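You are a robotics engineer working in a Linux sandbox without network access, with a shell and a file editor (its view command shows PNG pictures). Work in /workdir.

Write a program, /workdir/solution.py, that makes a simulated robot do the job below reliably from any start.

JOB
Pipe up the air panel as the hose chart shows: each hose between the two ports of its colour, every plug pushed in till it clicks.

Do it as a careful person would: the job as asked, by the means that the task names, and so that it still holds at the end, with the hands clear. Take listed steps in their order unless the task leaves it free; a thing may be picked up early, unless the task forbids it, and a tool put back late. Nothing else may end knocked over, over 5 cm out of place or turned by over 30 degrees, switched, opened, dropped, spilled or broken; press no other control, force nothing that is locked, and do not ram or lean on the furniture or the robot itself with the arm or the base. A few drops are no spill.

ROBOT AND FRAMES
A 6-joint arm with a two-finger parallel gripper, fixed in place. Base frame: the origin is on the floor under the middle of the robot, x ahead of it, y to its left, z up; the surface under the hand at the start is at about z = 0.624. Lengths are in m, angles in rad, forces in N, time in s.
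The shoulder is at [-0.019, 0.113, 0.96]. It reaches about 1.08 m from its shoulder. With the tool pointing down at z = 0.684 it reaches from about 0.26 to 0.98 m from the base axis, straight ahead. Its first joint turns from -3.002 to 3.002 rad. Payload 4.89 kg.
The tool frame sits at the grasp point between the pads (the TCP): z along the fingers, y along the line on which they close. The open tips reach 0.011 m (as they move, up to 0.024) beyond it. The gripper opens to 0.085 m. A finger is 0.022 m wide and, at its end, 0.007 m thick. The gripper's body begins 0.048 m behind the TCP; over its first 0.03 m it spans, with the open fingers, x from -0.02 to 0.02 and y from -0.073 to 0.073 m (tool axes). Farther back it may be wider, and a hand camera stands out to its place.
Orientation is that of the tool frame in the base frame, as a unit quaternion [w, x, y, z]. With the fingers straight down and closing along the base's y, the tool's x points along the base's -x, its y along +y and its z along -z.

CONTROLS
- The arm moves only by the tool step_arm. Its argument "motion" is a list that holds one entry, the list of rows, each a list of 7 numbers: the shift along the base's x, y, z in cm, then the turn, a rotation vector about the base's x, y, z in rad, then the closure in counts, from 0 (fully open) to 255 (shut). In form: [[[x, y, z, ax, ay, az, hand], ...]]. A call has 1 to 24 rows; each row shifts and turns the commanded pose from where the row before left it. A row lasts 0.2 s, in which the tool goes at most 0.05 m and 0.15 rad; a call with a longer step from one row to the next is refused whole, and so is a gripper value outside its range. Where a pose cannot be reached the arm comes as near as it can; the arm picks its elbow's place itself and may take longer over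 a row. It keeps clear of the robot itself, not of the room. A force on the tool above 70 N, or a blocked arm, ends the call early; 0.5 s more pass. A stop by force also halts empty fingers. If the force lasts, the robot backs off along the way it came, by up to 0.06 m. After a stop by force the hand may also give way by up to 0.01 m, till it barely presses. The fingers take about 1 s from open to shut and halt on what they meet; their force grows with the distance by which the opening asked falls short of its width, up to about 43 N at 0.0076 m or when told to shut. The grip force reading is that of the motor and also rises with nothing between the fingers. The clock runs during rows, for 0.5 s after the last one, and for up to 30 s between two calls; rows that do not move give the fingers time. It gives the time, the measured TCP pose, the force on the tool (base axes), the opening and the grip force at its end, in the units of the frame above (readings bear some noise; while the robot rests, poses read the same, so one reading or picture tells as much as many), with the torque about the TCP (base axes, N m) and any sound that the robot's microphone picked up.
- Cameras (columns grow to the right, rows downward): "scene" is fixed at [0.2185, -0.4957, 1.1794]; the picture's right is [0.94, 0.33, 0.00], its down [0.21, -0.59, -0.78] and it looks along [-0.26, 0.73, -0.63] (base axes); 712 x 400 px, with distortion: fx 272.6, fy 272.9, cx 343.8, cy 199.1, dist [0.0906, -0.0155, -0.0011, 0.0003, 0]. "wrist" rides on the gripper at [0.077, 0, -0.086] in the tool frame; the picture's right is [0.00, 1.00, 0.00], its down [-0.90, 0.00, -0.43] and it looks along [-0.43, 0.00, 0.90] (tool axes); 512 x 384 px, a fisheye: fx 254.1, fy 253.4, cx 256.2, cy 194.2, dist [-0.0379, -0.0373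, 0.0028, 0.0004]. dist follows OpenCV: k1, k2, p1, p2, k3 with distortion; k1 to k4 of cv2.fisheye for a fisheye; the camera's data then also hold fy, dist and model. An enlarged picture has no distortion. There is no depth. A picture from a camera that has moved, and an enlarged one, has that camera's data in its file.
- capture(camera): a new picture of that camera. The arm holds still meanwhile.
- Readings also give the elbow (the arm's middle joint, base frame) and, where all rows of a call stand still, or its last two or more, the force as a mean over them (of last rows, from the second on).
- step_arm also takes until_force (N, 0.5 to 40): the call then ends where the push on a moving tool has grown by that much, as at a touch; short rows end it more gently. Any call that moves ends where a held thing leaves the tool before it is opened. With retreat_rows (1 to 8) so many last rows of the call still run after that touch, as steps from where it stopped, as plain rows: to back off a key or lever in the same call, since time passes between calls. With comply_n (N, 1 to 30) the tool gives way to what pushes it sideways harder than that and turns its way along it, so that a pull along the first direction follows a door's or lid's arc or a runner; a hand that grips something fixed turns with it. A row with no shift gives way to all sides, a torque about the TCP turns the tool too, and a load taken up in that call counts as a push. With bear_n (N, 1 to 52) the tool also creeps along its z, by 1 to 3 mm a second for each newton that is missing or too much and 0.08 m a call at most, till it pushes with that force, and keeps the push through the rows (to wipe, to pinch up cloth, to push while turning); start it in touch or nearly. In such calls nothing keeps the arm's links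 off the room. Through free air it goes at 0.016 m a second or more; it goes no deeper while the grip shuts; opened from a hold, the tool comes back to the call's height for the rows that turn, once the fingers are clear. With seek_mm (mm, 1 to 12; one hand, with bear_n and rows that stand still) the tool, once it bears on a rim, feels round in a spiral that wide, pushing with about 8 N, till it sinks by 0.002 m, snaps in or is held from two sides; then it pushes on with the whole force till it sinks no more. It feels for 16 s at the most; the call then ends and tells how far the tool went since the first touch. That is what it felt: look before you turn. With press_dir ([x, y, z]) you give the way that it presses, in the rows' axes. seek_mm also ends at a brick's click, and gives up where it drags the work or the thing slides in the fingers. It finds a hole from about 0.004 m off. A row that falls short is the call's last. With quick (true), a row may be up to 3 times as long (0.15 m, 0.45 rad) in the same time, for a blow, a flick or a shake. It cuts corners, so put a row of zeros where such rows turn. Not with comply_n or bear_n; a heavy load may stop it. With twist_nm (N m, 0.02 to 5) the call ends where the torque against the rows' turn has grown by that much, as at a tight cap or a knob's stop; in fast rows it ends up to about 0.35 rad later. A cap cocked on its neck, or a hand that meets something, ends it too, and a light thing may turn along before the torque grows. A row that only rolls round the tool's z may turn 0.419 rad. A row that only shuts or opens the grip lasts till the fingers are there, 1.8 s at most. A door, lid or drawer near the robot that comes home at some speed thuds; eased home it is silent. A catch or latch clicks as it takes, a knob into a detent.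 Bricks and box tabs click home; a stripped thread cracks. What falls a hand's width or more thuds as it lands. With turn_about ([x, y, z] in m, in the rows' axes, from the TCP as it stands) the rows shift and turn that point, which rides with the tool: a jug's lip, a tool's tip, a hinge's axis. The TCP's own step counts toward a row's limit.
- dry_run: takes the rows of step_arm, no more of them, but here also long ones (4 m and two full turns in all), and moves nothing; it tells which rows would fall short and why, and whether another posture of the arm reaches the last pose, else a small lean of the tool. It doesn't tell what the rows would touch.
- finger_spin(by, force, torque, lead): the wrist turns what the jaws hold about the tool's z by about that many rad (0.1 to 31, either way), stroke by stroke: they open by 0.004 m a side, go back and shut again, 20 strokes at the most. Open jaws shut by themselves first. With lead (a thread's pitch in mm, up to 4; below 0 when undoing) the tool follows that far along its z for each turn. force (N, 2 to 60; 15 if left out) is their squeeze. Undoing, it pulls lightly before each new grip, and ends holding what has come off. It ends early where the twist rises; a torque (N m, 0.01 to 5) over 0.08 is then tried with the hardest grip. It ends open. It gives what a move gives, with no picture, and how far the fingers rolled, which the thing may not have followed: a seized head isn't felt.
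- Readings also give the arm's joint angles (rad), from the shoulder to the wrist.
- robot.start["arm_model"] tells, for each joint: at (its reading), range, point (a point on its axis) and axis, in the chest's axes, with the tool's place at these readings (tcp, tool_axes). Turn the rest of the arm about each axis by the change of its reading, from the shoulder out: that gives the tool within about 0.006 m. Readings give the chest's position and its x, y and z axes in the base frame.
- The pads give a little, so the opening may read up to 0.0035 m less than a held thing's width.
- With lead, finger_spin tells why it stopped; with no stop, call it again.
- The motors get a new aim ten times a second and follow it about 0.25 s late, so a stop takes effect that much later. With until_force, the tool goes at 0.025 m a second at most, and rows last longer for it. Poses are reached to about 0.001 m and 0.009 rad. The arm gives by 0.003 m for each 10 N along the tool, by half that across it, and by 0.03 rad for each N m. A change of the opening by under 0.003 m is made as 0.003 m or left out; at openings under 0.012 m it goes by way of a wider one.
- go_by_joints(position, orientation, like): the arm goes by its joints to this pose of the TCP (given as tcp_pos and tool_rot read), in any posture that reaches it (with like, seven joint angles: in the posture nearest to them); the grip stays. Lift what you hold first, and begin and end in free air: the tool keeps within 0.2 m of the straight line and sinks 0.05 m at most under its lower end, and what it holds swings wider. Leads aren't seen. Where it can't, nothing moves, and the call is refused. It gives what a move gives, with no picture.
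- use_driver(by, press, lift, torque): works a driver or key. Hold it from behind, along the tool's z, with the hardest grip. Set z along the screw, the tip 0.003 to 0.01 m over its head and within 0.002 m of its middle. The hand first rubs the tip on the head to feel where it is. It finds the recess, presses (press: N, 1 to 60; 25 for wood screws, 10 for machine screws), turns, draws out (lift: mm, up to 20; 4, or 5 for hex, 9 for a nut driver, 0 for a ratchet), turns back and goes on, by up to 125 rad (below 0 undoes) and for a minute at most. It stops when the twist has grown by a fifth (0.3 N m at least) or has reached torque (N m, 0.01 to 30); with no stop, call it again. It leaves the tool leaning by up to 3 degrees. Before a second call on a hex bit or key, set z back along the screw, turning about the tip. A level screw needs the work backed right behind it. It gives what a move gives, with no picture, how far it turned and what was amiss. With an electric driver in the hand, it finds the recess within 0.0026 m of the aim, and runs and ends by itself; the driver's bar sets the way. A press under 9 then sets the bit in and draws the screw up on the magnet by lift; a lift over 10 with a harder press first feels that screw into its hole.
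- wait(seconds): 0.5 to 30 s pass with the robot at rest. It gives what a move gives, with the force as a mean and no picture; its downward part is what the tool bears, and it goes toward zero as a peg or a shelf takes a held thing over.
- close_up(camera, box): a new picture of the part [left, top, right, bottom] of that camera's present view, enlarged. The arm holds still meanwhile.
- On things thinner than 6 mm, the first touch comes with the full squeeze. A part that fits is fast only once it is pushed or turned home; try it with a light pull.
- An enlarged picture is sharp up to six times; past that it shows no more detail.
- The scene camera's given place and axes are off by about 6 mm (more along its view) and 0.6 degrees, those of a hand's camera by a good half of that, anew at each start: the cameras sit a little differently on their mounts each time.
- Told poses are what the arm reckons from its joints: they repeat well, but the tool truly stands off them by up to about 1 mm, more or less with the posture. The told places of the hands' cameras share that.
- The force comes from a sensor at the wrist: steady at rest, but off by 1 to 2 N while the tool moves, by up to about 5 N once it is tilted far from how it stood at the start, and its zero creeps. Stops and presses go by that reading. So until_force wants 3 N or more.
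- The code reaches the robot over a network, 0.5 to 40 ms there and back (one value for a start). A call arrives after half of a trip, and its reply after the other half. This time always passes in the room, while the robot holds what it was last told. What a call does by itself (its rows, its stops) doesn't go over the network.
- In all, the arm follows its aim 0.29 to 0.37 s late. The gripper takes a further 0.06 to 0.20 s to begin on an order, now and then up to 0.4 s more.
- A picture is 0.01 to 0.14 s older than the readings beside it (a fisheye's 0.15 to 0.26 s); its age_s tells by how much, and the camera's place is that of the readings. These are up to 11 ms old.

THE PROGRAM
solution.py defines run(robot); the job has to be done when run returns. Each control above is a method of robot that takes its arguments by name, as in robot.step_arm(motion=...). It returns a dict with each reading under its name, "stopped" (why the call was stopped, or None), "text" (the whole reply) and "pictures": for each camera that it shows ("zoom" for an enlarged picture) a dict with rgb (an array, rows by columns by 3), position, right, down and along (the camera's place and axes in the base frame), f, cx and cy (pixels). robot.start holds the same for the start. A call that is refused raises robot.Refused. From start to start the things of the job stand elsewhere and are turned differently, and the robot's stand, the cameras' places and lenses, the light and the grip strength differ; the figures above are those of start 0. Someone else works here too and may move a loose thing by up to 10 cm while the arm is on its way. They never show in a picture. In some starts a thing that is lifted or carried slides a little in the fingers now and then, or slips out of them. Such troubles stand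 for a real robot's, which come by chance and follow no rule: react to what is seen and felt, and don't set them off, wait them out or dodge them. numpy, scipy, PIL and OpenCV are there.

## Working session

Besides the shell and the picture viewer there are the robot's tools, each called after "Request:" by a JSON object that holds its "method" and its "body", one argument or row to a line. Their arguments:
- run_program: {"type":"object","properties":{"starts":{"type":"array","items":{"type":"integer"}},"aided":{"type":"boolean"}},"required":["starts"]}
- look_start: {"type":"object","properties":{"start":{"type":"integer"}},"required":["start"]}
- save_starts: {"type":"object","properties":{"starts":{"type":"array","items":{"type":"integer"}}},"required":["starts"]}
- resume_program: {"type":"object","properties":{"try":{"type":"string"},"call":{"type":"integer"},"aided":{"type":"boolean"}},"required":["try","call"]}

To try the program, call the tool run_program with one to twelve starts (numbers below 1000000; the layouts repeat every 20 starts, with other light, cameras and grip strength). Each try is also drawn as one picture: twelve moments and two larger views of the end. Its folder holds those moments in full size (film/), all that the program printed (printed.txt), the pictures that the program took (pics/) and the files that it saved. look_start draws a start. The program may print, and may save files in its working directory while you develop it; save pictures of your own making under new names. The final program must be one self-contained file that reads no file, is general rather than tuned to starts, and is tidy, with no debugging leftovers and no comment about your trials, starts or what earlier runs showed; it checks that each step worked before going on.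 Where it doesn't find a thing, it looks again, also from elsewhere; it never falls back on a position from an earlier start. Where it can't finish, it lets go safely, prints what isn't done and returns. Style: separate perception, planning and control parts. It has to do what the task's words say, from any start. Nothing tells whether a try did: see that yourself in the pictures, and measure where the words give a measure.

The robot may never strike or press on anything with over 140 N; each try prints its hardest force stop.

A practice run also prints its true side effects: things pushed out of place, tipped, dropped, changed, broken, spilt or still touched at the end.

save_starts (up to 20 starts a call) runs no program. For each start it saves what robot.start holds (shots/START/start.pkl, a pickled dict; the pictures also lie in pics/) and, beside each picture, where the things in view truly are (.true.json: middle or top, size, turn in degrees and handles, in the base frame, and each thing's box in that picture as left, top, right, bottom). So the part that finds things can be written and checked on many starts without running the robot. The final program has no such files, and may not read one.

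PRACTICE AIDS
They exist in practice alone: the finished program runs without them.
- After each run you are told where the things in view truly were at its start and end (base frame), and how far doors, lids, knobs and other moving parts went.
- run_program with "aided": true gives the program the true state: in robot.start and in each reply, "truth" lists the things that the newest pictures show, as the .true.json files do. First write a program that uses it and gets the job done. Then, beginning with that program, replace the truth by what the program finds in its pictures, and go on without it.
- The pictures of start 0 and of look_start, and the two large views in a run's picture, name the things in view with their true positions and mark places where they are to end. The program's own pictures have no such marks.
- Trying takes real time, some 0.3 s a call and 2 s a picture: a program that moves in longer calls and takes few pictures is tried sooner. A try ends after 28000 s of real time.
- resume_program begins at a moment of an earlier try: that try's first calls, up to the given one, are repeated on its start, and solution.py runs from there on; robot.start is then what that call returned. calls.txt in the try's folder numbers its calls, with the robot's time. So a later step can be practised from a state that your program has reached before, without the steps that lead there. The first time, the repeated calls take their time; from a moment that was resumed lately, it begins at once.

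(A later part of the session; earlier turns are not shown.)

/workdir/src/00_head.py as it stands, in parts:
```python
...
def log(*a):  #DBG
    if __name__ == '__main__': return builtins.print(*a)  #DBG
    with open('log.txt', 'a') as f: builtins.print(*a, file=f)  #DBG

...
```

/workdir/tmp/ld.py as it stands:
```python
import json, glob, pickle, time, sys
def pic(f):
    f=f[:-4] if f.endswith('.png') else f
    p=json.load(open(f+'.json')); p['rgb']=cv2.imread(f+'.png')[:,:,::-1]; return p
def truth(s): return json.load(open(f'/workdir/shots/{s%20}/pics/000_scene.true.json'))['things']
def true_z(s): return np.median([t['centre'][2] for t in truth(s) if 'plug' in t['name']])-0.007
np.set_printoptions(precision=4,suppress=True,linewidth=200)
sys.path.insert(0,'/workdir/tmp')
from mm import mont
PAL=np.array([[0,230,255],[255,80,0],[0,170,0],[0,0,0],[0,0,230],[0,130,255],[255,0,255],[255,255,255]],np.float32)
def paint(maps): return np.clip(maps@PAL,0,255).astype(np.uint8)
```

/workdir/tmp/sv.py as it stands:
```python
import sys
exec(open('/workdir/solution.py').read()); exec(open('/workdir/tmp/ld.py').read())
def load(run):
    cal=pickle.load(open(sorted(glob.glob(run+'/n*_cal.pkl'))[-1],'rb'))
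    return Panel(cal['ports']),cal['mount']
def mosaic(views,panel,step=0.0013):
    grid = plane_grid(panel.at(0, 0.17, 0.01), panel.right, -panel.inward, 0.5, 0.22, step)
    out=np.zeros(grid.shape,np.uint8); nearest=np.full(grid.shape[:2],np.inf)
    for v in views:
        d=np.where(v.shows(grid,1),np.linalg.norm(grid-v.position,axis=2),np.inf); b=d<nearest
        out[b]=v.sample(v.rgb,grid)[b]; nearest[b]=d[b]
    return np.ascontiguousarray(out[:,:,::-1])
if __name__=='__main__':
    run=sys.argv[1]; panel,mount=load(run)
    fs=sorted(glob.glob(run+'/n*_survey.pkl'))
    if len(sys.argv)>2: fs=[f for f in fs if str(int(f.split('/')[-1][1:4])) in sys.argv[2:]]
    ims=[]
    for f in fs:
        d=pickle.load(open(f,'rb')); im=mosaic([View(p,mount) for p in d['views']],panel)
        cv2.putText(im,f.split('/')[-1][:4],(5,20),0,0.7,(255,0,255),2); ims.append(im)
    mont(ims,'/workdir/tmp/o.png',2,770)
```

Request:
{"method": "run_program", "body": {
  "starts": [23,26,28,32,33,34,35,36,37,38]
}}

```text
start 23: the program ran to its end; ended at 1159 s after 646 calls; force stops 0; side effects: none; picture: runs/016_start23/film.png
truly, at the start (base frame, m): yellow hose middle [0.201, 0.594, 0.62]; yellow plug middle [0.213, 0.726, 0.623], turned -11.0 degrees; yellow plug middle [0.275, 0.714, 0.623], turned -11.0 degrees; blue hose middle [0.239, 0.511, 0.62]; blue plug middle [0.271, 0.644, 0.623], turned -27.0 degrees; blue plug middle [0.328, 0.615, 0.623], turned -27.0 degrees; green hose middle [0.352, 0.45, 0.622]; green plug middle [0.413, 0.576, 0.623], turned -39.0 degrees; green plug middle [0.455, 0.532, 0.623], turned -35.0 degrees; black hose middle [0.396, 0.39, 0.622]; black plug middle [0.482, 0.491, 0.623], turned -57.0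 degrees; black plug middle [0.528, 0.444, 0.623], turned -56.0 degrees; red hose middle [0.493, 0.258, 0.62]; red plug middle [0.531, 0.39, 0.623], turned -29.0 degrees; red plug middle [0.587, 0.358, 0.623], turned -29.0 degrees; orange hose middle [0.621, 0.232, 0.62]
truly, at the end (base frame, m): yellow hose middle [0.442, 0.46, 0.639]; yellow plug middle [0.495, 0.585, 0.661], turned -41.0 degrees; yellow plug middle [0.578, 0.513, 0.661], turned -41.0 degrees; blue hose middle [0.377, 0.532, 0.641]; blue plug middle [0.36, 0.703, 0.661], turned -39.0 degrees; blue plug middle [0.548, 0.539, 0.661], turned -43.0 degrees; green hose middle [0.601, 0.321, 0.642]; green plug middle [0.639, 0.46, 0.661], turned -40.0 degrees; green plug middle [0.736, 0.375, 0.661], turned -41.0 degrees; black hose middle [0.266, 0.625, 0.679]; black plug middle [0.299, 0.756, 0.661], turned -41.0 degrees; black plug middle [0.412, 0.657, 0.661], turned -42.0 degrees; red hose middle [0.564, 0.353, 0.64]; red plug middle [0.608, 0.487, 0.661], turned -41.0 degrees; red plug middle [0.691, 0.415, 0.661], turned -41.0 degrees; orange hose middle [0.315, 0.574, 0.641]
Done: every plug clicked into its port and is seen there.
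rounds 15

start 26: the program ran to its end; ended at 1138 s after 625 calls; force stops 0; side effects: none; picture: runs/016_start26/film.png
truly, at the start (base frame, m): yellow hose middle [0.256, 0.495, 0.621]; yellow plug middle [0.338, 0.605, 0.624], turned -50.0 degrees; yellow plug middle [0.379, 0.556, 0.624], turned -50.0 degrees; blue hose middle [0.339, 0.274, 0.621]; blue plug middle [0.399, 0.404, 0.624], turned -40.0 degrees; blue plug middle [0.474, 0.322, 0.624], turned -56.0 degrees; green hose middle [0.43, 0.298, 0.622]; green plug middle [0.466, 0.431, 0.624], turned -30.0 degrees; green plug middle [0.534, 0.392, 0.624], turned -34.0 degrees; black hose middle [0.487, 0.256, 0.624]; black plug middle [0.59, 0.338, 0.625], turned 142.0 degrees; black plug middle [0.567, 0.367, 0.624], turned 133.0 degrees; red hose middle [0.541, 0.173, 0.621]; red plug middle [0.656, 0.231, 0.624], turned -79.0 degrees; red plug middle [0.674, 0.205, 0.624], turned -65.0 degrees; orange hose middle [0.731, -0.009, 0.621]
truly, at the end (base frame, m): yellow hose middle [0.517, 0.281, 0.644]; yellow plug middle [0.571, 0.414, 0.662], turned -46.0 degrees; yellow plug middle [0.648, 0.335, 0.662], turned -46.0 degrees; blue hose middle [0.449, 0.371, 0.641]; blue plug middle [0.446, 0.543, 0.662], turned -44.0 degrees; blue plug middle [0.62, 0.364, 0.662], turned -48.0 degrees; green hose middle [0.655, 0.14, 0.643]; green plug middle [0.703, 0.277, 0.662], turned -45.0 degrees; green plug middle [0.793, 0.184, 0.662], turned -47.0 degrees; black hose middle [0.366, 0.448, 0.645]; black plug middle [0.495, 0.493, 0.662], turned 134.0 degrees; black plug middle [0.391, 0.601, 0.662], turned 135.0 degrees; red hose middle [0.621, 0.175, 0.641]; red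 plug middle [0.676, 0.306, 0.662], turned -46.0 degrees; red plug middle [0.752, 0.227, 0.662], turned -46.0 degrees; orange hose middle [0.386, 0.424, 0.644]
Done: every plug clicked into its port and is seen there.
rounds 14

start 28: the program ran to its end; ended at 1071 s after 620 calls; force stops 0; side effects: none; picture: runs/016_start28/film.png
truly, at the start (base frame, m): yellow hose middle [0.139, 0.565, 0.621]; yellow plug middle [0.249, 0.647, 0.624], turned -67.0 degrees; yellow plug middle [0.274, 0.588, 0.624], turned -67.0 degrees; blue hose middle [0.219, 0.46, 0.621]; blue plug middle [0.309, 0.563, 0.624], turned -55.0 degrees; blue plug middle [0.346, 0.511, 0.624], turned -55.0 degrees; green hose middle [0.344, 0.344, 0.623]; green plug middle [0.412, 0.466, 0.624], turned -41.0 degrees; green plug middle [0.447, 0.427, 0.624], turned -36.0 degrees; black hose middle [0.407, 0.304, 0.623]; black plug middle [0.495, 0.404, 0.624], turned -55.0 degrees; black plug middle [0.536, 0.359, 0.624], turned -55.0 degrees; red hose middle [0.499, 0.184, 0.621]; red plug middle [0.574, 0.299, 0.624], turned -47.0 degrees; red plug middle [0.618, 0.252, 0.624], turned -47.0 degrees; orange hose middle [0.627, 0.086, 0.621]
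truly, at the end (base frame, m): yellow hose middle [0.431, 0.387, 0.643]; yellow plug middle [0.492, 0.515, 0.662], turned -48.0 degrees; yellow plug middle [0.565, 0.432, 0.662], turned -49.0 degrees; blue hose middle [0.369, 0.477, 0.642]; blue plug middle [0.373, 0.649, 0.662], turned -47.0 degrees; blue plug middle [0.538, 0.462, 0.662], turned -50.0 degrees; green hose middle [0.562, 0.238, 0.643]; green plug middle [0.618, 0.372, 0.662], turned -48.0 degrees; green plug middle [0.704, 0.275, 0.662], turned -48.0 degrees; black hose middle [0.271, 0.57, 0.644]; black plug middle [0.32, 0.71, 0.662], turned -48.0 degrees; black plug middle [0.419, 0.597, 0.662], turned -49.0 degrees; red hose middle [0.529, 0.276, 0.641]; red plug middle [0.591, 0.402, 0.662], turned -48.0 degrees; red plug middle [0.664, 0.32, 0.662], turned -49.0 degrees; orange hose middle [0.311, 0.529, 0.642]
Done: every plug clicked into its port and is seen there.
rounds 14

start 32: the program ran to its end; ended at 2146 s after 1289 calls; force stops 0; side effects: none; picture: runs/016_start32/film.png
truly, at the start (base frame, m): yellow hose middle [0.234, 0.712, 0.629]; yellow plug middle [0.303, 0.831, 0.632], turned -44.0 degrees; yellow plug middle [0.349, 0.787, 0.632], turned -44.0 degrees; blue hose middle [0.366, 0.572, 0.629]; blue plug middle [0.39, 0.707, 0.632], turned -24.0 degrees; blue plug middle [0.448, 0.681, 0.632], turned -24.0 degrees; green hose middle [0.462, 0.539, 0.629]; green plug middle [0.508, 0.665, 0.632], turned -35.0 degrees; green plug middle [0.559, 0.638, 0.632], turned -32.0 degrees; black hose middle [0.492, 0.438, 0.631]; black plug middle [0.584, 0.533, 0.632], turned 142.0 degrees; black plug middle [0.61, 0.484, 0.634], turned 102.0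 degrees; red hose middle [0.636, 0.342, 0.631]; red plug middle [0.669, 0.473, 0.632], turned -26.0 degrees; red plug middle [0.701, 0.457, 0.632], turned -16.0 degrees; orange hose middle [0.673, 0.278, 0.631]
truly, at the end (base frame, m): yellow hose middle [0.513, 0.546, 0.648]; yellow plug middle [0.569, 0.677, 0.67], turned -47.0 degrees; yellow plug middle [0.644, 0.596, 0.67], turned -47.0 degrees; blue hose middle [0.446, 0.637, 0.651]; blue plug middle [0.446, 0.809, 0.671], turned -47.0 degrees; blue plug middle [0.616, 0.626, 0.671], turned -48.0 degrees; green hose middle [0.647, 0.401, 0.652]; green plug middle [0.698, 0.538, 0.67], turned -47.0 degrees; green plug middle [0.786, 0.443, 0.67], turned -48.0 degrees; black hose middle [0.373, 0.729, 0.66]; black plug middle [0.494, 0.757, 0.671], turned 133.0 degrees; black plug middle [0.392, 0.867, 0.67], turned 134.0 degrees; red hose middle [0.613, 0.438, 0.649]; red plug middle [0.671, 0.567, 0.67], turned -47.0 degrees; red plug middle [0.746, 0.486, 0.67], turned -48.0 degrees; orange hose middle [0.389, 0.684, 0.654]
Done: every plug clicked into its port and is seen there.
rounds 33

start 33: the program ran to its end; ended at 2415 s after 1680 calls; force stops 0; side effects: none; picture: runs/016_start33/film.png
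truly, at the start (base frame, m): yellow hose middle [0.231, 0.704, 0.625]; yellow plug middle [0.333, 0.796, 0.628], turned -61.0 degrees; yellow plug middle [0.364, 0.74, 0.628], turned -61.0 degrees; blue hose middle [0.395, 0.592, 0.625]; blue plug middle [0.445, 0.72, 0.628], turned -35.0 degrees; blue plug middle [0.497, 0.683, 0.628], turned -35.0 degrees; green hose middle [0.465, 0.454, 0.625]; green plug middle [0.498, 0.587, 0.628], turned -27.0 degrees; green plug middle [0.555, 0.558, 0.628], turned -27.0 degrees; black hose middle [0.549, 0.41, 0.625]; black plug middle [0.611, 0.533, 0.628], turned -40.0 degrees; black plug middle [0.66, 0.491, 0.628], turned -40.0 degrees; red hose middle [0.605, 0.27, 0.625]; red plug middle [0.649, 0.387, 0.628], turned -19.0 degrees; red plug middle [0.71, 0.366, 0.628], turned -19.0 degrees; orange hose middle [0.623, 0.177, 0.625]
truly, at the end (base frame, m): yellow hose middle [0.555, 0.467, 0.645]; yellow plug middle [0.619, 0.594, 0.666], turned -50.0 degrees; yellow plug middle [0.69, 0.509, 0.666], turned -51.0 degrees; blue hose middle [0.495, 0.56, 0.647]; blue plug middle [0.505, 0.732, 0.666], turned -49.0 degrees; blue plug middle [0.664, 0.54, 0.667], turned -52.0 degrees; green hose middle [0.682, 0.315, 0.647]; green plug middle [0.741, 0.448, 0.667], turned -50.0 degrees; green plug middle [0.823, 0.348, 0.666], turned -51.0 degrees; black hose middle [0.418, 0.59, 0.635]; black plug middle [0.361, 0.736, 0.629], turned 5.0 degrees; black plug middle [0.547, 0.678, 0.666], turned -52.0 degrees; red hose middle [0.637, 0.376, 0.645]; red plug middle [0.715, 0.478, 0.666], turned -50.0 degrees; red plug middle [0.785, 0.394, 0.666], turned -51.0 degrees; orange hose middle [0.44, 0.611, 0.648]
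Not done (ports counted from the left): black in port 1.
rounds 59

start 34: the program ran to its end; ended at 1338 s after 766 calls; force stops 0; side effects: none; picture: runs/016_start34/film.png
truly, at the start (base frame, m): yellow hose middle [0.223, 0.496, 0.627]; yellow plug middle [0.322, 0.591, 0.63], turned -60.0 degrees; yellow plug middle [0.355, 0.536, 0.63], turned -60.0 degrees; blue hose middle [0.322, 0.391, 0.627]; blue plug middle [0.394, 0.507, 0.63], turned -45.0 degrees; blue plug middle [0.439, 0.462, 0.63], turned -45.0 degrees; green hose middle [0.405, 0.291, 0.628]; green plug middle [0.481, 0.405, 0.63], turned -45.0 degrees; green plug middle [0.518, 0.365, 0.63], turned -46.0 degrees; black hose middle [0.467, 0.246, 0.629]; black plug middle [0.583, 0.316, 0.63], turned -68.0 degrees; black plug middle [0.587, 0.294, 0.63], turned -55.0 degrees; red hose middle [0.592, 0.111, 0.63]; red plug middle [0.657, 0.229, 0.63], turned -43.0 degrees; red plug middle [0.705, 0.185, 0.63], turned -43.0 degrees; orange hose middle [0.539, 0.004, 0.627]
truly, at the end (base frame, m): yellow hose middle [0.512, 0.299, 0.646]; yellow plug middle [0.584, 0.421, 0.668], turned -53.0 degrees; yellow plug middle [0.649, 0.333, 0.668], turned -54.0 degrees; blue hose middle [0.457, 0.395, 0.648]; blue plug middle [0.477, 0.566, 0.668], turned -52.0 degrees; blue plug middle [0.625, 0.365, 0.668], turned -55.0 degrees; green hose middle [0.631, 0.139, 0.648]; green plug middle [0.696, 0.268, 0.668], turned -53.0 degrees; green plug middle [0.773, 0.164, 0.668], turned -54.0 degrees; black hose middle [0.37, 0.494, 0.647]; black plug middle [0.429, 0.631, 0.668], turned -53.0 degrees; black plug middle [0.518, 0.51, 0.668], turned -54.0 degrees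; red hose middle [0.6, 0.181, 0.649]; red plug middle [0.673, 0.301, 0.668], turned -53.0 degrees; red plug middle [0.738, 0.212, 0.668], turned -54.0 degrees; orange hose middle [0.401, 0.457, 0.648]
Done: every plug clicked into its port and is seen there.
rounds 19

start 35: the program ran to its end; ended at 1737 s after 928 calls; force stops 0; side effects: none; picture: runs/016_start35/film.png
truly, at the start (base frame, m): yellow hose middle [0.371, 0.592, 0.626]; yellow plug middle [0.445, 0.707, 0.629], turned -46.0 degrees; yellow plug middle [0.49, 0.661, 0.629], turned -46.0 degrees; blue hose middle [0.419, 0.392, 0.627]; blue plug middle [0.519, 0.488, 0.629], turned -61.0 degrees; blue plug middle [0.56, 0.405, 0.629], turned -72.0 degrees; green hose middle [0.529, 0.385, 0.626]; green plug middle [0.593, 0.506, 0.629], turned -41.0 degrees; green plug middle [0.641, 0.464, 0.629], turned -41.0 degrees; black hose middle [0.565, 0.286, 0.626]; black plug middle [0.673, 0.37, 0.629], turned -65.0 degrees; black plug middle [0.7, 0.312, 0.629], turned -65.0 degrees; red hose middle [0.703, 0.156, 0.632]; red plug middle [0.748, 0.283, 0.629], turned -34.0 degrees; red plug middle [0.801, 0.249, 0.629], turned -36.0 degrees; orange hose middle [0.646, 0.137, 0.626]
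truly, at the end (base frame, m): yellow hose middle [0.624, 0.365, 0.647]; yellow plug middle [0.691, 0.49, 0.667], turned -50.0 degrees; yellow plug middle [0.761, 0.405, 0.667], turned -51.0 degrees; blue hose middle [0.566, 0.458, 0.645]; blue plug middle [0.577, 0.629, 0.667], turned -49.0 degrees; blue plug middle [0.735, 0.436, 0.667], turned -52.0 degrees; green hose middle [0.752, 0.212, 0.646]; green plug middle [0.812, 0.343, 0.667], turned -50.0 degrees; green plug middle [0.895, 0.243, 0.667], turned -51.0 degrees; black hose middle [0.474, 0.551, 0.646]; black plug middle [0.526, 0.691, 0.667], turned -50.0 degrees; black plug middle [0.621, 0.575, 0.667], turned -52.0 degrees; red hose middle [0.724, 0.248, 0.65]; red plug middle [0.787, 0.374, 0.667], turned -50.0 degrees; red plug middle [0.857, 0.29, 0.667], turned -51.0 degrees; orange hose middle [0.511, 0.508, 0.65]
Done: every plug clicked into its port and is seen there.
rounds 18

start 36: the program ran to its end; ended at 1333 s after 712 calls; force stops 0; side effects: none; picture: runs/016_start36/film.png
truly, at the start (base frame, m): yellow hose middle [0.25, 0.417, 0.63]; yellow plug middle [0.358, 0.502, 0.633], turned -65.0 degrees; yellow plug middle [0.385, 0.444, 0.633], turned -65.0 degrees; blue hose middle [0.342, 0.37, 0.63]; blue plug middle [0.443, 0.465, 0.633], turned -63.0 degrees; blue plug middle [0.472, 0.408, 0.633], turned -63.0 degrees; green hose middle [0.424, 0.282, 0.63]; green plug middle [0.511, 0.389, 0.633], turned -53.0 degrees; green plug middle [0.55, 0.338, 0.633], turned -52.0 degrees; black hose middle [0.508, 0.211, 0.63]; black plug middle [0.606, 0.307, 0.633], turned -59.0 degrees; black plug middle [0.639, 0.252, 0.633], turned -59.0 degrees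; red hose middle [0.565, 0.031, 0.63]; red plug middle [0.604, 0.154, 0.633], turned -34.0 degrees; red plug middle [0.663, 0.135, 0.633], turned -33.0 degrees; orange hose middle [0.609, -0.021, 0.633]
truly, at the end (base frame, m): yellow hose middle [0.539, 0.241, 0.65]; yellow plug middle [0.607, 0.366, 0.671], turned -51.0 degrees; yellow plug middle [0.676, 0.28, 0.671], turned -52.0 degrees; blue hose middle [0.483, 0.332, 0.651]; blue plug middle [0.494, 0.506, 0.671], turned -50.0 degrees; blue plug middle [0.65, 0.311, 0.671], turned -53.0 degrees; green hose middle [0.664, 0.087, 0.652]; green plug middle [0.726, 0.217, 0.671], turned -51.0 degrees; green plug middle [0.807, 0.116, 0.671], turned -52.0 degrees; black hose middle [0.391, 0.428, 0.651]; black plug middle [0.444, 0.568, 0.671], turned -51.0 degrees; black plug middle [0.538, 0.452, 0.671], turned -51.0 degrees; red hose middle [0.633, 0.125, 0.65]; red plug middle [0.701, 0.249, 0.671], turned -51.0 degrees; red plug middle [0.77, 0.163, 0.671], turned -52.0 degrees; orange hose middle [0.427, 0.387, 0.651]
Done: every plug clicked into its port and is seen there.
rounds 17

start 37: the program ran to its end; ended at 1342 s after 760 calls; force stops 0; side effects: none; picture: runs/016_start37/film.png
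truly, at the start (base frame, m): yellow hose middle [0.21, 0.476, 0.632]; yellow plug middle [0.254, 0.605, 0.635], turned -31.0 degrees; yellow plug middle [0.309, 0.573, 0.635], turned -35.0 degrees; blue hose middle [0.324, 0.47, 0.632]; blue plug middle [0.408, 0.579, 0.635], turned -52.0 degrees; blue plug middle [0.447, 0.527, 0.635], turned -52.0 degrees; green hose middle [0.412, 0.326, 0.633]; green plug middle [0.448, 0.459, 0.635], turned -28.0 degrees; green plug middle [0.492, 0.432, 0.636], turned -21.0 degrees; black hose middle [0.462, 0.33, 0.634]; black plug middle [0.562, 0.422, 0.635], turned -59.0 degrees; black plug middle [0.59, 0.376, 0.635], turned -58.0 degrees; red hose middle [0.544, 0.162, 0.632]; red plug middle [0.585, 0.293, 0.635], turned -31.0 degrees; red plug middle [0.64, 0.26, 0.635], turned -31.0 degrees; orange hose middle [0.59, 0.036, 0.632]
truly, at the end (base frame, m): yellow hose middle [0.471, 0.383, 0.653]; yellow plug middle [0.537, 0.51, 0.673], turned -50.0 degrees; yellow plug middle [0.607, 0.425, 0.673], turned -51.0 degrees; blue hose middle [0.411, 0.477, 0.652]; blue plug middle [0.423, 0.649, 0.673], turned -49.0 degrees; blue plug middle [0.581, 0.456, 0.673], turned -52.0 degrees; green hose middle [0.598, 0.231, 0.653]; green plug middle [0.658, 0.363, 0.673], turned -50.0 degrees; green plug middle [0.74, 0.263, 0.673], turned -51.0 degrees; black hose middle [0.32, 0.571, 0.657]; black plug middle [0.467, 0.595, 0.673], turned 129.0 degrees; black plug middle [0.372, 0.711, 0.673], turned 129.0 degrees; red hose middle [0.565, 0.27, 0.653]; red plug middle [0.632, 0.394, 0.673], turned -50.0 degrees; red plug middle [0.702, 0.309, 0.673], turned -51.0 degrees; orange hose middle [0.357, 0.53, 0.653]
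Done: every plug clicked into its port and is seen there.
rounds 17

start 38: the program ran to its end; ended at 1095 s after 593 calls; force stops 0; side effects: none; picture: runs/016_start38/film.png
truly, at the start (base frame, m): yellow hose middle [0.126, 0.631, 0.618]; yellow plug middle [0.231, 0.718, 0.621], turned -64.0 degrees; yellow plug middle [0.26, 0.661, 0.621], turned -64.0 degrees; blue hose middle [0.26, 0.48, 0.618]; blue plug middle [0.328, 0.599, 0.621], turned -44.0 degrees; blue plug middle [0.375, 0.555, 0.621], turned -43.0 degrees; green hose middle [0.398, 0.442, 0.618]; green plug middle [0.439, 0.573, 0.621], turned -31.0 degrees; green plug middle [0.494, 0.54, 0.621], turned -31.0 degrees; black hose middle [0.464, 0.389, 0.618]; black plug middle [0.527, 0.511, 0.621], turned -41.0 degrees; black plug middle [0.576, 0.47, 0.621], turned -41.0 degrees; red hose middle [0.559, 0.28, 0.618]; red plug middle [0.612, 0.405, 0.621], turned -36.0 degrees; red plug middle [0.665, 0.368, 0.621], turned -37.0 degrees; orange hose middle [0.594, 0.188, 0.618]
truly, at the end (base frame, m): yellow hose middle [0.473, 0.447, 0.638]; yellow plug middle [0.508, 0.584, 0.659], turned -37.0 degrees; yellow plug middle [0.595, 0.518, 0.659], turned -38.0 degrees; blue hose middle [0.394, 0.524, 0.64]; blue plug middle [0.365, 0.693, 0.659], turned -36.0 degrees; blue plug middle [0.563, 0.542, 0.66], turned -39.0 degrees; green hose middle [0.632, 0.326, 0.641]; green plug middle [0.659, 0.469, 0.659], turned -37.0 degrees; green plug middle [0.762, 0.391, 0.66], turned -38.0 degrees; black hose middle [0.281, 0.595, 0.64]; black plug middle [0.301, 0.742, 0.66], turned -37.0 degrees; black plug middle [0.42, 0.651, 0.66], turned -38.0 degrees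; red hose middle [0.592, 0.357, 0.638]; red plug middle [0.627, 0.494, 0.659], turned -37.0 degrees; red plug middle [0.715, 0.427, 0.659], turned -38.0 degrees; orange hose middle [0.328, 0.561, 0.641]
Done: every plug clicked into its port and is seen there.
rounds 13
```

```bash
cd /workdir; cat > tmp/sum.sh <<'E'
for d in "$@"; do echo "$d: $(tail -1 $d/printed.txt) | $(grep -oE "PUT OFF|CLEARING|[A-Z]* FAILED|MISSED|REGRIP|thud|left the|blocked" $d/log.txt | tr '\n' ',') snaps $(grep -c 'heard.*snap' $d/log.txt) colour $(grep '  colour' $d/log.txt | awk '{print $2}' | sort -n | head -1) sits $(grep -h '^survey' $d/log.txt | sed 's/.*sits//' | tr ' ' '\n' | grep . | sort -n | head -1) hold $(grep -h ' held' $d/log.txt | sed 's/.*score//' | sort -n | head -1)"; done
E
bash tmp/sum.sh runs/015_* runs/016_*
```

```text
runs/015_start29: rounds 16 | PICK FAILED,MISSED,PLUG FAILED, snaps 12 colour 0.59 sits 0.5 hold  3.0
runs/015_start39: rounds 14 |  snaps 12 colour 0.86 sits 0.7 hold  3.2
runs/016_start23: rounds 15 | PUT OFF, snaps 12 colour 0.97 sits 0.6 hold  3.2
runs/016_start26: rounds 14 | CLEARING, snaps 12 colour 1.0 sits 0.6 hold  3.1
runs/016_start28: rounds 14 | CLEARING,CARRY FAILED,thud, snaps 12 colour 1.0 sits 0.6 hold  3.2
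runs/016_start32: rounds 33 | MISSED,MISSED,MISSED,MISSED,MISSED,MISSED,MISSED,MISSED,MISSED,PLUG FAILED,CLEARING,CLEARING,thud,CLEARING,thud,CLEARING,thud,CLEARING,thud,CLEARING,thud,CLEARING,thud,CLEARING,thud,CLEARING,PUT OFF,PICK FAILED,CLEARING,PUT OFF,PUT OFF,CLEARING,PUT OFF,PUT OFF,CLEARING,PICK FAILED, snaps 12 colour 1.0 sits 0.5 hold  2.9
runs/016_start33: rounds 59 | MISSED,PUT OFF,PUT OFF,CLEARING,CLEARING,CARRY FAILED,PUT OFF,PUT OFF,CLEARING,CARRY FAILED,PUT OFF,PUT OFF,CLEARING,CARRY FAILED,CLEARING,CARRY FAILED,PUT OFF,CLEARING,CARRY FAILED,PUT OFF,PUT OFF,CLEARING,CARRY FAILED,PUT OFF,PUT OFF,CLEARING,CARRY FAILED,PUT OFF,PUT OFF,CLEARING,CARRY FAILED,PUT OFF,PUT OFF,CLEARING,CARRY FAILED,PUT OFF,PUT OFF,CLEARING,CARRY FAILED,PUT OFF,PUT OFF,CLEARING,CARRY FAILED,CLEARING,CARRY FAILED,PUT OFF,CLEARING,CARRY FAILED,PUT OFF,PUT OFF,CLEARING,CARRY FAILED,CLEARING,CARRY FAILED,PUT OFF,CLEARING,CARRY FAILED,CLEARING,CARRY FAILED,PUT OFF,CLEARING,CARRY FAILED,PUT OFF,PUT OFF,CLEARING,CARRY FAILED,PUT OFF,PUT OFF, snaps 11 colour 0.84 sits 0.2 hold  3.0
runs/016_start34: rounds 19 | PICK FAILED,PUT OFF,PUT OFF,CLEARING,REGRIP,MISSED,PLUG FAILED,PUT OFF, snaps 12 colour 0.41 sits 0.5 hold  3.1
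runs/016_start35: rounds 18 | REGRIP,MISSED,PLUG FAILED,REGRIP,MISSED,PLUG FAILED,MISSED,MISSED,MISSED,REGRIP,MISSED,REGRIP,MISSED,REGRIP,MISSED,REGRIP,MISSED,REGRIP,MISSED,PLUG FAILED,thud,REGRIP,MISSED,PLUG FAILED, snaps 12 colour 0.21 sits 0.6 hold  2.1
runs/016_start36: rounds 17 | CLEARING,thud,PUT OFF,CLEARING, snaps 12 colour 0.86 sits 0.5 hold  3.1
runs/016_start37: rounds 17 | MISSED,MISSED,REGRIP,MISSED,PLUG FAILED,CLEARING,thud,PLUG FAILED,thud, snaps 12 colour 0.0 sits 0.7 hold  2.5
runs/016_start38: rounds 13 |  snaps 12 colour 0.92 sits 0.4 hold  3.2
```

```bash
cd /workdir; cat > tmp/lg.sh <<'E'
grep -v "push\|held\|expect\|touch\|shut\|look\|colour\|snap" $1/log.txt | sed 's/^\(survey [0-9]*\).*/\1/; s/{.*//; s/stopped in row/row/; s/the force on the tool changed by as much as was aske.\?/force/' | cut -c1-150 | tr '\n' ' ' | sed 's/survey/\n/g; s/  */ /g'
E
bash tmp/lg.sh runs/016_start33 | head -28; python3 tmp/sv.py runs/016_start33 2 6 10 12 14 16 18 20 22 24
```

```text
row score 10.138241923365882 53 fit [7, 5, 4, 5, 4, 5, 5, 5, 3, 5] rms mm 0.27 [ 2.3 1.1 -3.4 4.3 13.2 1.5] bench 0.6204 chart votes 
 2 plan 5.8 blackL>park(0.42,1.8) redR>10(0.09,-0.0) greenR>11(0.05,0.9) yellowR>7(-0.06,-0.0) blueR>6(-0.11,0.1) blackR>3(-0.28,-0.0) orangeR>4(-0.2 STEP black to None 0.425 from [0.014 0.059 0.007] 42.4 plug h 7.0 pitch 0.2 score 0.93 r 7 open 26.0 side 0.0 swerve 0 cost 0.0 
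 4 plan 6.0 redR>10(0.09,-0.0) greenR>11(0.05,0.9) yellowR>7(-0.06,-0.0) blueR>6(-0.11,0.1) blackR>3(-0.28,3.0) orangeR>4(-0.24,5.3) STEP red to 10 0.09 from [0.205 0.088 0.007] 121.4 plug h 7.0 pitch 0.2 score 0.96 r 7 open 26.0 side 0.0 swerve 0 cost 0.0 
 8 STEP red to 8 None from [0.108 0.049 0.007] 211.8 plug h 7.0 pitch 0.7 score 0.94 r 7 open 26.0 side 0.0 swerve 0 cost 0.0 
 12 plan 4.5 greenL>9(0.38,2.2) yellowR>7(-0.06,-0.0) blueR>6(-0.11,0.1) blackR>3(-0.28,-0.0) orangeL>1(-0.07,3.4) STEP green to 9 0.38 from [-0.1 0.11 0.007] 277.8 plug h 7.0 pitch -0.0 score 1.16 r 7 open 26.0 side 0.0 swerve 0 cost 0.0 
 16 STEP green to 11 None from [0.288 0.191 0.007] 371.8 plug h 12.1 pitch -13.0 score 0.78 r 7 open 23.5 side 1.2 swerve 0 cost 3.3 MISSED BORE 0.0 0.0 
 21 plan 4.5 yellowR>7(-0.06,-0.0) blueR>6(-0.11,0.1) blackR>3(-0.28,3.0) orangeL>1(-0.07,2.8) STEP yellow to 7 -0.06 from [-0.307 0.116 0.007] 446.7 plug h 7.0 pitch -0.9 score 1.14 r 7 open 26.0 side 0.0 swerve 0 cost 0.0 
 25 STEP yellow to 5 None from [-0.063 0.098 0.007] 539.4 plug h 7.0 pitch -1.1 score 0.80 r 7 open 26.0 side 0.0 swerve -22 cost 11.0 
 29 plan 5.1 blueR>6(-0.11,0.1) blackR>3(-0.28,3.0) orangeL>1(-0.07,2.8) STEP blue to 6 -0.115 from [-0.176 0.05 0.007] 604.0 plug h 7.0 pitch 0.1 score 1.05 r 7 open 26.0 side 0.0 swerve 0 cost 18.0 
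 33 STEP blue to 2 None from [-0.114 0.126 0.007] 696.2 plug h 7.0 pitch 0.4 score 0.88 r 7 open 26.0 side 0.0 swerve 0 cost 3.0 
 37 plan 2.9 blackR>3(-0.28,-0.0) orangeL>1(-0.02,3.3) STEP black to 3 -0.28 from [0.414 0.109 0.007] 761.6 plug h 7.0 pitch -0.4 score 1.16 r 7 open 26.0 side 0.0 swerve 0 cost 0.0 
 41 STEP black to 0 None from [-0.003 -0.017 0.007] 856.8 plug h 7.0 pitch -0.0 score 0.00 None PUT OFF 
 43 STEP black to 0 None from [ 0.187 -0.017 0.007] 879.3 plug h 7.0 pitch -0.0 score 0.00 None PUT OFF 
 45 plan 1.5 orangeR>4(-0.24,1.5) STEP orange to 4 -0.245 from [0.306 0.137 0.007] 901.5 plug h 7.0 pitch -0.7 score 0.90 r 7 open 26.0 side 0.0 swerve -22 cost 14.0 
 49 STEP orange to 1 None from [-0.257 0.169 0.007] 998.7 plug h 7.0 pitch -1.0 score 0.69 r 3 open 15.5 side 1.2 swerve 0 cost 30.0 CLEARING -0.215 None 
 51 STEP orange to 1 None from [-0.236 0.101 0.007] 1050.5 plug h 7.3 pitch -2.9 score 0.81 r 7 open 26.0 side 0.0 swerve 24 cost 12.2 
 55 STEP black to 0 None from [-0.185 -0.015 0.007] 1116.1 plug h 7.0 pitch 0.0 score 0.00 r 3 open 18.0 side 0.0 swerve 0 cost 27.9 CLEARING -0.32 None stop row 1: force1137.7 [ 0.7 0.2 -4.8] z 0.683 CARRY FAILED 0.0048 stop row 1: force1139.1 [-0.6 -1.1 0.4] z 0.677 
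 57 STEP black to 0 None from [-0.003 -0.016 0.007] 1155.7 plug h 7.0 pitch -0.0 score 0.00 None PUT OFF 
 59 STEP black to 0 None from [ 0.187 -0.016 0.007] 1177.8 plug h 7.0 pitch -0.0 score 0.00 None PUT OFF 
 61 STEP black to 0 None from [-0.186 -0.014 0.007] 1199.8 plug h 7.0 pitch 0.0 score 0.00 r 3 open 18.0 side 0.0 swerve 0 cost 28.0 CLEARING -0.32 None stop row 1: force1220.1 [ 0.2 0.1 -4. ] z 0.684 CARRY FAILED 0.0048 stop row 1: force1221.5 [-0.6 -1.3 1.3] z 0.677 
 63 STEP black to 0 None from [-0.003 -0.016 0.007] 1237.9 plug h 7.0 pitch -0.0 score 0.00 None PUT OFF 
 65 STEP black to 0 None from [ 0.187 -0.016 0.007] 1259.6 plug h 7.0 pitch -0.0 score 0.00 None PUT OFF 
 67 STEP black to 0 None from [-0.185 -0.015 0.007] 1281.5 plug h 7.0 pitch 0.0 score 0.00 r 3 open 18.0 side 0.0 swerve 0 cost 28.3 CLEARING -0.32 None stop row 1: force1301.9 [ 1.2 1. -5.4] z 0.685 CARRY FAILED 0.0052 stop row 1: force1303.4 [-1.2 -1.4 1.9] z 0.676 
 69 STEP black to 0 None from [-0.147 -0.02 0.007] 1319.7 plug h 45.9 pitch 8.4 score 1.06 r 3 open 18.0 side 0.0 swerve 0 cost 44.7 CLEARING -0.32 None stop row 2: force1342.5 [ 1.6 1.1 -5.4] z 0.693 CARRY FAILED 0.0048 stop row 2: force1344.6 [-0.3 0.2 1.4] z 0.668 
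 71 STEP black to 0 None from [-0.005 -0.017 0.007] 1361.2 plug h 7.0 pitch -0.0 score 0.00 None PUT OFF 
 73 STEP black to 0 None from [-0.185 -0.015 0.007] 1383.4 plug h 7.0 pitch 0.0 score 0.00 r 3 open 18.0 side 0.0 swerve 0 cost 28.3 CLEARING -0.32 None stop row 1: force1403.6 [ 0.4 0.5 -5.9] z 0.685 CARRY FAILED 0.0052 stop row 1: force1405.0 [-1. -1.3 1.4] z 0.677 
 75 STEP black to 0 None from [-0.003 -0.016 0.007] 1421.4 plug h 7.0 pitch -0.0 score 0.00 None PUT OFF 
 77 STEP black to 0 None from [ 0.187 -0.017 0.007] 1443.2 plug h 7.0 pitch -0.0 score 0.00 None PUT OFF 
```

```bash
cd /workdir; cat tmp/sv2.py; grep "^survey \(41\|55\)" runs/016_start33/log.txt; python3 tmp/sv2.py runs/016_start33/n041_survey.pkl runs/016_start33/n055_survey.pkl
```

```text
exec(open('/workdir/tmp/sv.py').read().split("if __name__")[0])
ims=[]
for f in sys.argv[1:]:
    panel,mount=load(f.rsplit('/',1)[0]); d=pickle.load(open(f,'rb')); views=[View(p,mount) for p in d['views']]
    im=mosaic(views,panel); cv2.putText(im,f[5:-11],(5,20),0,0.7,(255,0,255),2)
    ims+=[im,paint(bench_map(views,[colour_maps(v,white_balance(v,panel)) for v in views],panel)[1])]
mont(ims,'tmp/o.png',2,770)
survey 41 bla(-0.003 -0.017 84 0.38) ora(0.306 0.138 12 0.81) ora(0.237 0.150 12 0.80) sits 0.6 0.8 0.8 0.6 0.9 1.0 0.5 0.7 0.7
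survey 55 bla(-0.185 -0.015 90 0.42) sits 0.7 0.8 0.9 0.7 1.0 1.1 0.5 0.7 0.8 0.8 0.9
```

View /workdir/tmp/o.png

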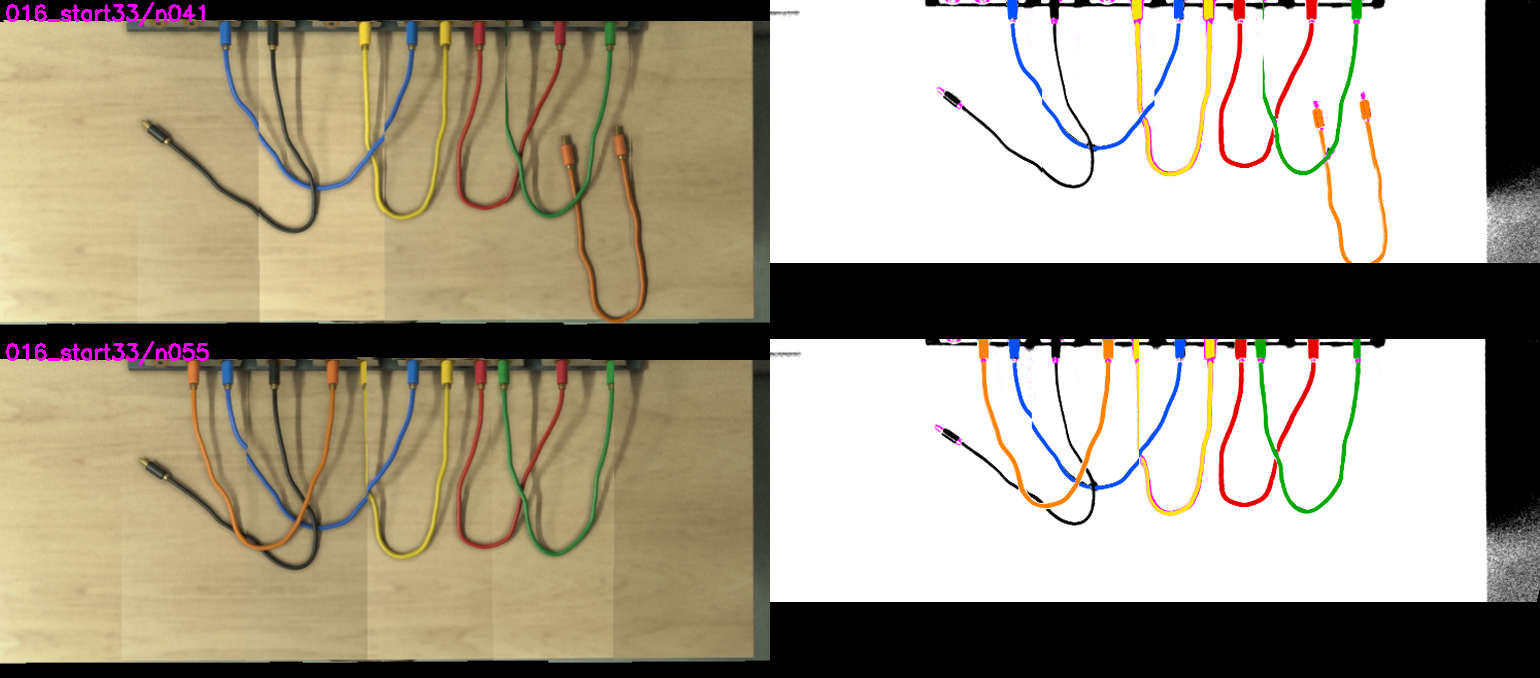

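```bash
cd /workdir; bash tmp/lg.sh runs/016_start32 | sed 's/plan.*STEP//' | cut -c1-175; grep -B12 -A14 -m1 "MISSED" runs/016_start32/log.txt | cut -c1-120
```

```text
row score 11.09252658541505 57 fit [7, 5, 4, 5, 5, 5, 5, 5, 4, 5] rms mm 0.25 [-5.5 -0.4 -1.9 -2.8 6.3 -1.6] bench 0.6249 chart votes 
 2  blue to None -0.425 from [-0.114 0.097 0.007] 42.5 plug h 7.0 pitch 0.5 score 1.25 r 7 open 26.0 side 0.0 swerve 0 cost 1.0 stop row 3: force101.3 [-0.1 -0.2 1.3] z 0.668 
 4  black to 0 -0.145 from [0.136 0.113 0.007] 116.9 plug h 8.0 pitch 6.4 score 1.31 r 7 open 26.0 side 0.0 swerve 0 cost 0.0 MISSED BORE 0.0 0.0 MISSED BORE 0.0 0.0022 MISSED
 16  red to 10 0.09 from [0.222 0.064 0.007] 353.4 plug h 7.0 pitch 0.6 score 1.21 r 7 open 26.0 side 0.0 swerve 0 cost 3.0 
 20 STEP red to 8 None from [0.078 0.115 0.007] 441.6 plug h 7.0 pitch 0.7 score 1.11 r 7 open 26.0 side 0.0 swerve 0 cost 0.0 
 24  green to 11 0.05 from [-0.007 0.046 0.007] 505.6 plug h 7.0 pitch 0.2 score 1.35 r 7 open 26.0 side 0.0 swerve 0 cost 0.0 
 28 STEP green to 9 None from [0.159 0.194 0.007] 596.0 plug h 13.7 pitch 3.4 score 1.08 r 7 open 23.5 side -1.2 swerve 0 cost 5.5 
 32  black to 0 -0.145 from [-0.291 0.098 0.007] 662.4 plug h 7.6 pitch 4.5 score 1.13 r 7 open 26.0 side 0.0 swerve -12 cost 6.4 
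 36  orange to 1 -0.06 from [0.41 0.09 0.007] 755.2 plug h 7.0 pitch -0.2 score 1.41 r 7 open 26.0 side 0.0 swerve 0 cost 1.0 
 40 STEP black to 3 None from [-0.32 0.196 0.007] 851.8 plug h 8.6 pitch -8.7 score 0.93 r 7 open 21.5 side 2.3 swerve 0 cost 36.2 
 44 STEP orange to 4 None from [-0.033 0.013 0.007] 927.1 plug h 7.0 pitch -0.3 score 1.39 r 3 open 18.0 side 0.0 swerve 0 cost 25.1 CLEARING -0.035 None 
 46 STEP orange to 4 None from [0.015 0.017 0.007] 978.9 plug h 7.0 pitch 0.0 score 1.46 r 3 open 18.0 side 0.0 swerve 0 cost 25.0 CLEARING -0.015 None heard thud 1021.4 
 48 STEP orange to 4 None from [0.005 0.008 0.007] 1031.4 plug h 7.0 pitch 1.7 score 1.45 r 3 open 18.0 side 0.0 swerve 0 cost 27.4 CLEARING -0.015 None heard thud 1075.2 
 50 STEP orange to 4 None from [0.005 0.008 0.007] 1085.3 plug h 7.0 pitch 1.3 score 1.47 r 3 open 18.0 side 0.0 swerve 0 cost 26.4 CLEARING -0.015 None heard thud 1128.3 
 52 STEP orange to 4 None from [-0.001 0.01 0.007] 1138.2 plug h 7.0 pitch 1.2 score 1.43 r 3 open 18.0 side 0.0 swerve 0 cost 25.6 CLEARING -0.015 None heard thud 1181.2 
 54 STEP orange to 4 None from [-0.001 0.01 0.007] 1191.0 plug h 7.0 pitch 0.5 score 1.47 r 3 open 18.0 side 0.0 swerve 0 cost 25.4 CLEARING -0.015 None heard thud 1234.4 
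 56 STEP orange to 4 None from [-0.003 0.01 0.007] 1244.2 plug h 7.0 pitch 0.9 score 1.46 r 3 open 18.0 side 0.0 swerve 0 cost 26.2 CLEARING -0.015 None heard thud 1287.1 
 58 STEP orange to 4 None from [-0.001 0.01 0.007] 1297.1 plug h 7.0 pitch 0.5 score 1.45 r 3 open 18.0 side 0.0 swerve 0 cost 26.8 CLEARING -0.015 None heard thud 1340.0 
 60 STEP orange to 4 None from [-0.004 0.01 0.007] 1349.9 plug h 7.0 pitch 0.9 score 1.47 r 3 open 18.0 side 0.0 swerve 0 cost 25.7 CLEARING -0.015 None 
 62 STEP orange to 4 None from [0.028 0.058 0.007] 1403.0 plug h 7.0 pitch 0.4 score 1.46 r 7 open 26.0 side 0.0 swerve 0 cost 0.0 
 66  blue to 2 0.005 from [-0.312 0.088 0.007] 1469.1 plug h 8.1 pitch -6.4 score 1.16 r 3 open 18.0 side 0.0 swerve 0 cost 37.6 PUT OFF 
 68  blue to 2 0.0 from [-0.314 0.088 0.007] 1491.3 plug h 8.0 pitch -6.3 score 1.15 r 7 open 21.5 side -2.3 swerve -12 cost 34.8 stop row 6: force1511.9 [-0.5 1.4 1.9] z 0.66
 70  yellow to 7 -0.13 from [-0.258 0.098 0.007] 1527.7 plug h 7.0 pitch -0.9 score 1.11 r 7 open 26.0 side 0.0 swerve -6 cost 8.1 
 74 STEP yellow to 5 None from [-0.107 0.131 0.007] 1618.5 plug h 7.0 pitch -0.6 score 0.80 r 3 open 18.0 side 0.0 swerve 0 cost 25.4 CLEARING -0.015 None 
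 76 STEP yellow to 5 None from [-0.056 0.098 0.007] 1669.7 plug h 7.0 pitch -0.8 score 1.13 r 7 open 26.0 side 0.0 swerve 0 cost 0.0 
 80  blue to 2 -0.05 from [-0.233 0.081 0.007] 1733.0 plug h 7.0 pitch 1.0 score 0.94 r 3 open 18.0 side 0.0 swerve 0 cost 37.8 PUT OFF 
 82  blue to 6 -0.13 from [-0.251 0.089 0.007] 1755.5 plug h 11.2 pitch -4.4 score 0.83 r 7 open 22.5 side 1.8 swerve -32 cost 37.0 PUT OFF 
 84  blue to 2 -0.05 from [-0.233 0.081 0.007] 1778.0 plug h 7.0 pitch 1.3 score 0.95 r 3 open 18.0 side 0.0 swerve 0 cost 37.1 CLEARING -0.44 -0.33 
 86  blue to 2 -0.05 from [-0.426 0.053 0.007] 1854.4 plug h 8.7 pitch 9.4 score 1.29 r 3 open 18.0 side 0.0 swerve 20 cost 43.8 PUT OFF 
 88  blue to 6 -0.13 from [-0.408 0.053 0.007] 1875.7 plug h 8.7 pitch 9.1 score 1.28 r 3 open 18.0 side 0.0 swerve -16 cost 43.0 PUT OFF 
 90  blue to 2 -0.05 from [-0.426 0.052 0.007] 1896.2 plug h 8.8 pitch 9.7 score 1.30 r 3 open 18.0 side 0.0 swerve 16 cost 45.6 CLEARING -0.44 -0.33 
 92  blue to 2 -0.05 from [-0.443 0.089 0.007] 1962.0 plug h 7.5 pitch 3.7 score 1.30 r 7 open 26.0 side 0.0 swerve 24 cost 12.9 PICK FAILED 
 94  blue to 6 -0.13 from [-0.404 0.082 0.007] 1997.9 plug h 7.0 pitch 1.4 score 1.33 r 7 open 26.0 side 0.0 swerve 0 cost 8.0 
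 98 STEP blue to 2 None from [-0.108 0.118 0.007] 2081.1 plug h 7.0 pitch 0.7 score 0.96 r 7 open 26.0 side 0.0 swerve 4 cost 2.5 
 102 
      push [  3.4 -10.9   1.6] [ 0.4 -0.1  0.6]
      push [ 4.1 -9.5  1.2] [ 0.4 -0.3  0.3]
      push [ 5.  -7.   1.6] [0.2 0.1 0.1]
      push [ 6.1 -5.4  0.9] [ 0.6 -0.   0.9]
      push [ 6.4 -3.7  2.1] [ 0.4 -0.3  0.3]
      push [ 7.7 -1.4  1.8] [-0.   0.3  0.5]
      push [8.2 0.2 1.5] [ 0.1 -0.5  0.5]
      push [8.2 0.2 1.5] [-0.1 -0.7  0.3]
      push [8.3 0.1 1.2] [ 0.  -9.1  2.5]
      push [8.3 0.1 1.1] [-0.3 -9.1  2.6]
      push [8.3 0.2 1. ] [-0.2 -8.9  2.1]
      push [8.5 0.2 1. ] [-2.3 -8.7  1.3]
   MISSED BORE 0.0 0.0
   held 8 0.0132 [-2.2  0.  17. ] pitch 8 score 3.4
   colour 1.0
      push [ 0.  -8.7 -1.2] [0. 0. 0.]
      push [ 1.7 -7.  -1. ] [-0.4  0.7 -0.4]
      push [ 2.2 -5.  -1. ] [-0.1  0.5 -0.6]
      push [ 3.  -3.5 -0.7] [-0.7  0.6 -0.2]
      push [ 3.6 -1.5 -0.8] [-0.6 -0.1 -0.6]
      push [ 4.6 -0.3 -0.6] [-0.8 -1.8 -0.5]
      push [ 4.6 -0.3 -0.6] [-0.9 -2.2 -0.5]
      push [ 4.7 -0.2 -0.6] [ -0.2 -11.4   1.2]
   MISSED BORE 0.0 0.0022
   held 9 0.0132 [-2.8  0.  17. ] pitch 9 score 3.4
   colour 1.0
      push [ 0.3 -9.5  1.9] [0. 0. 0.]
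```

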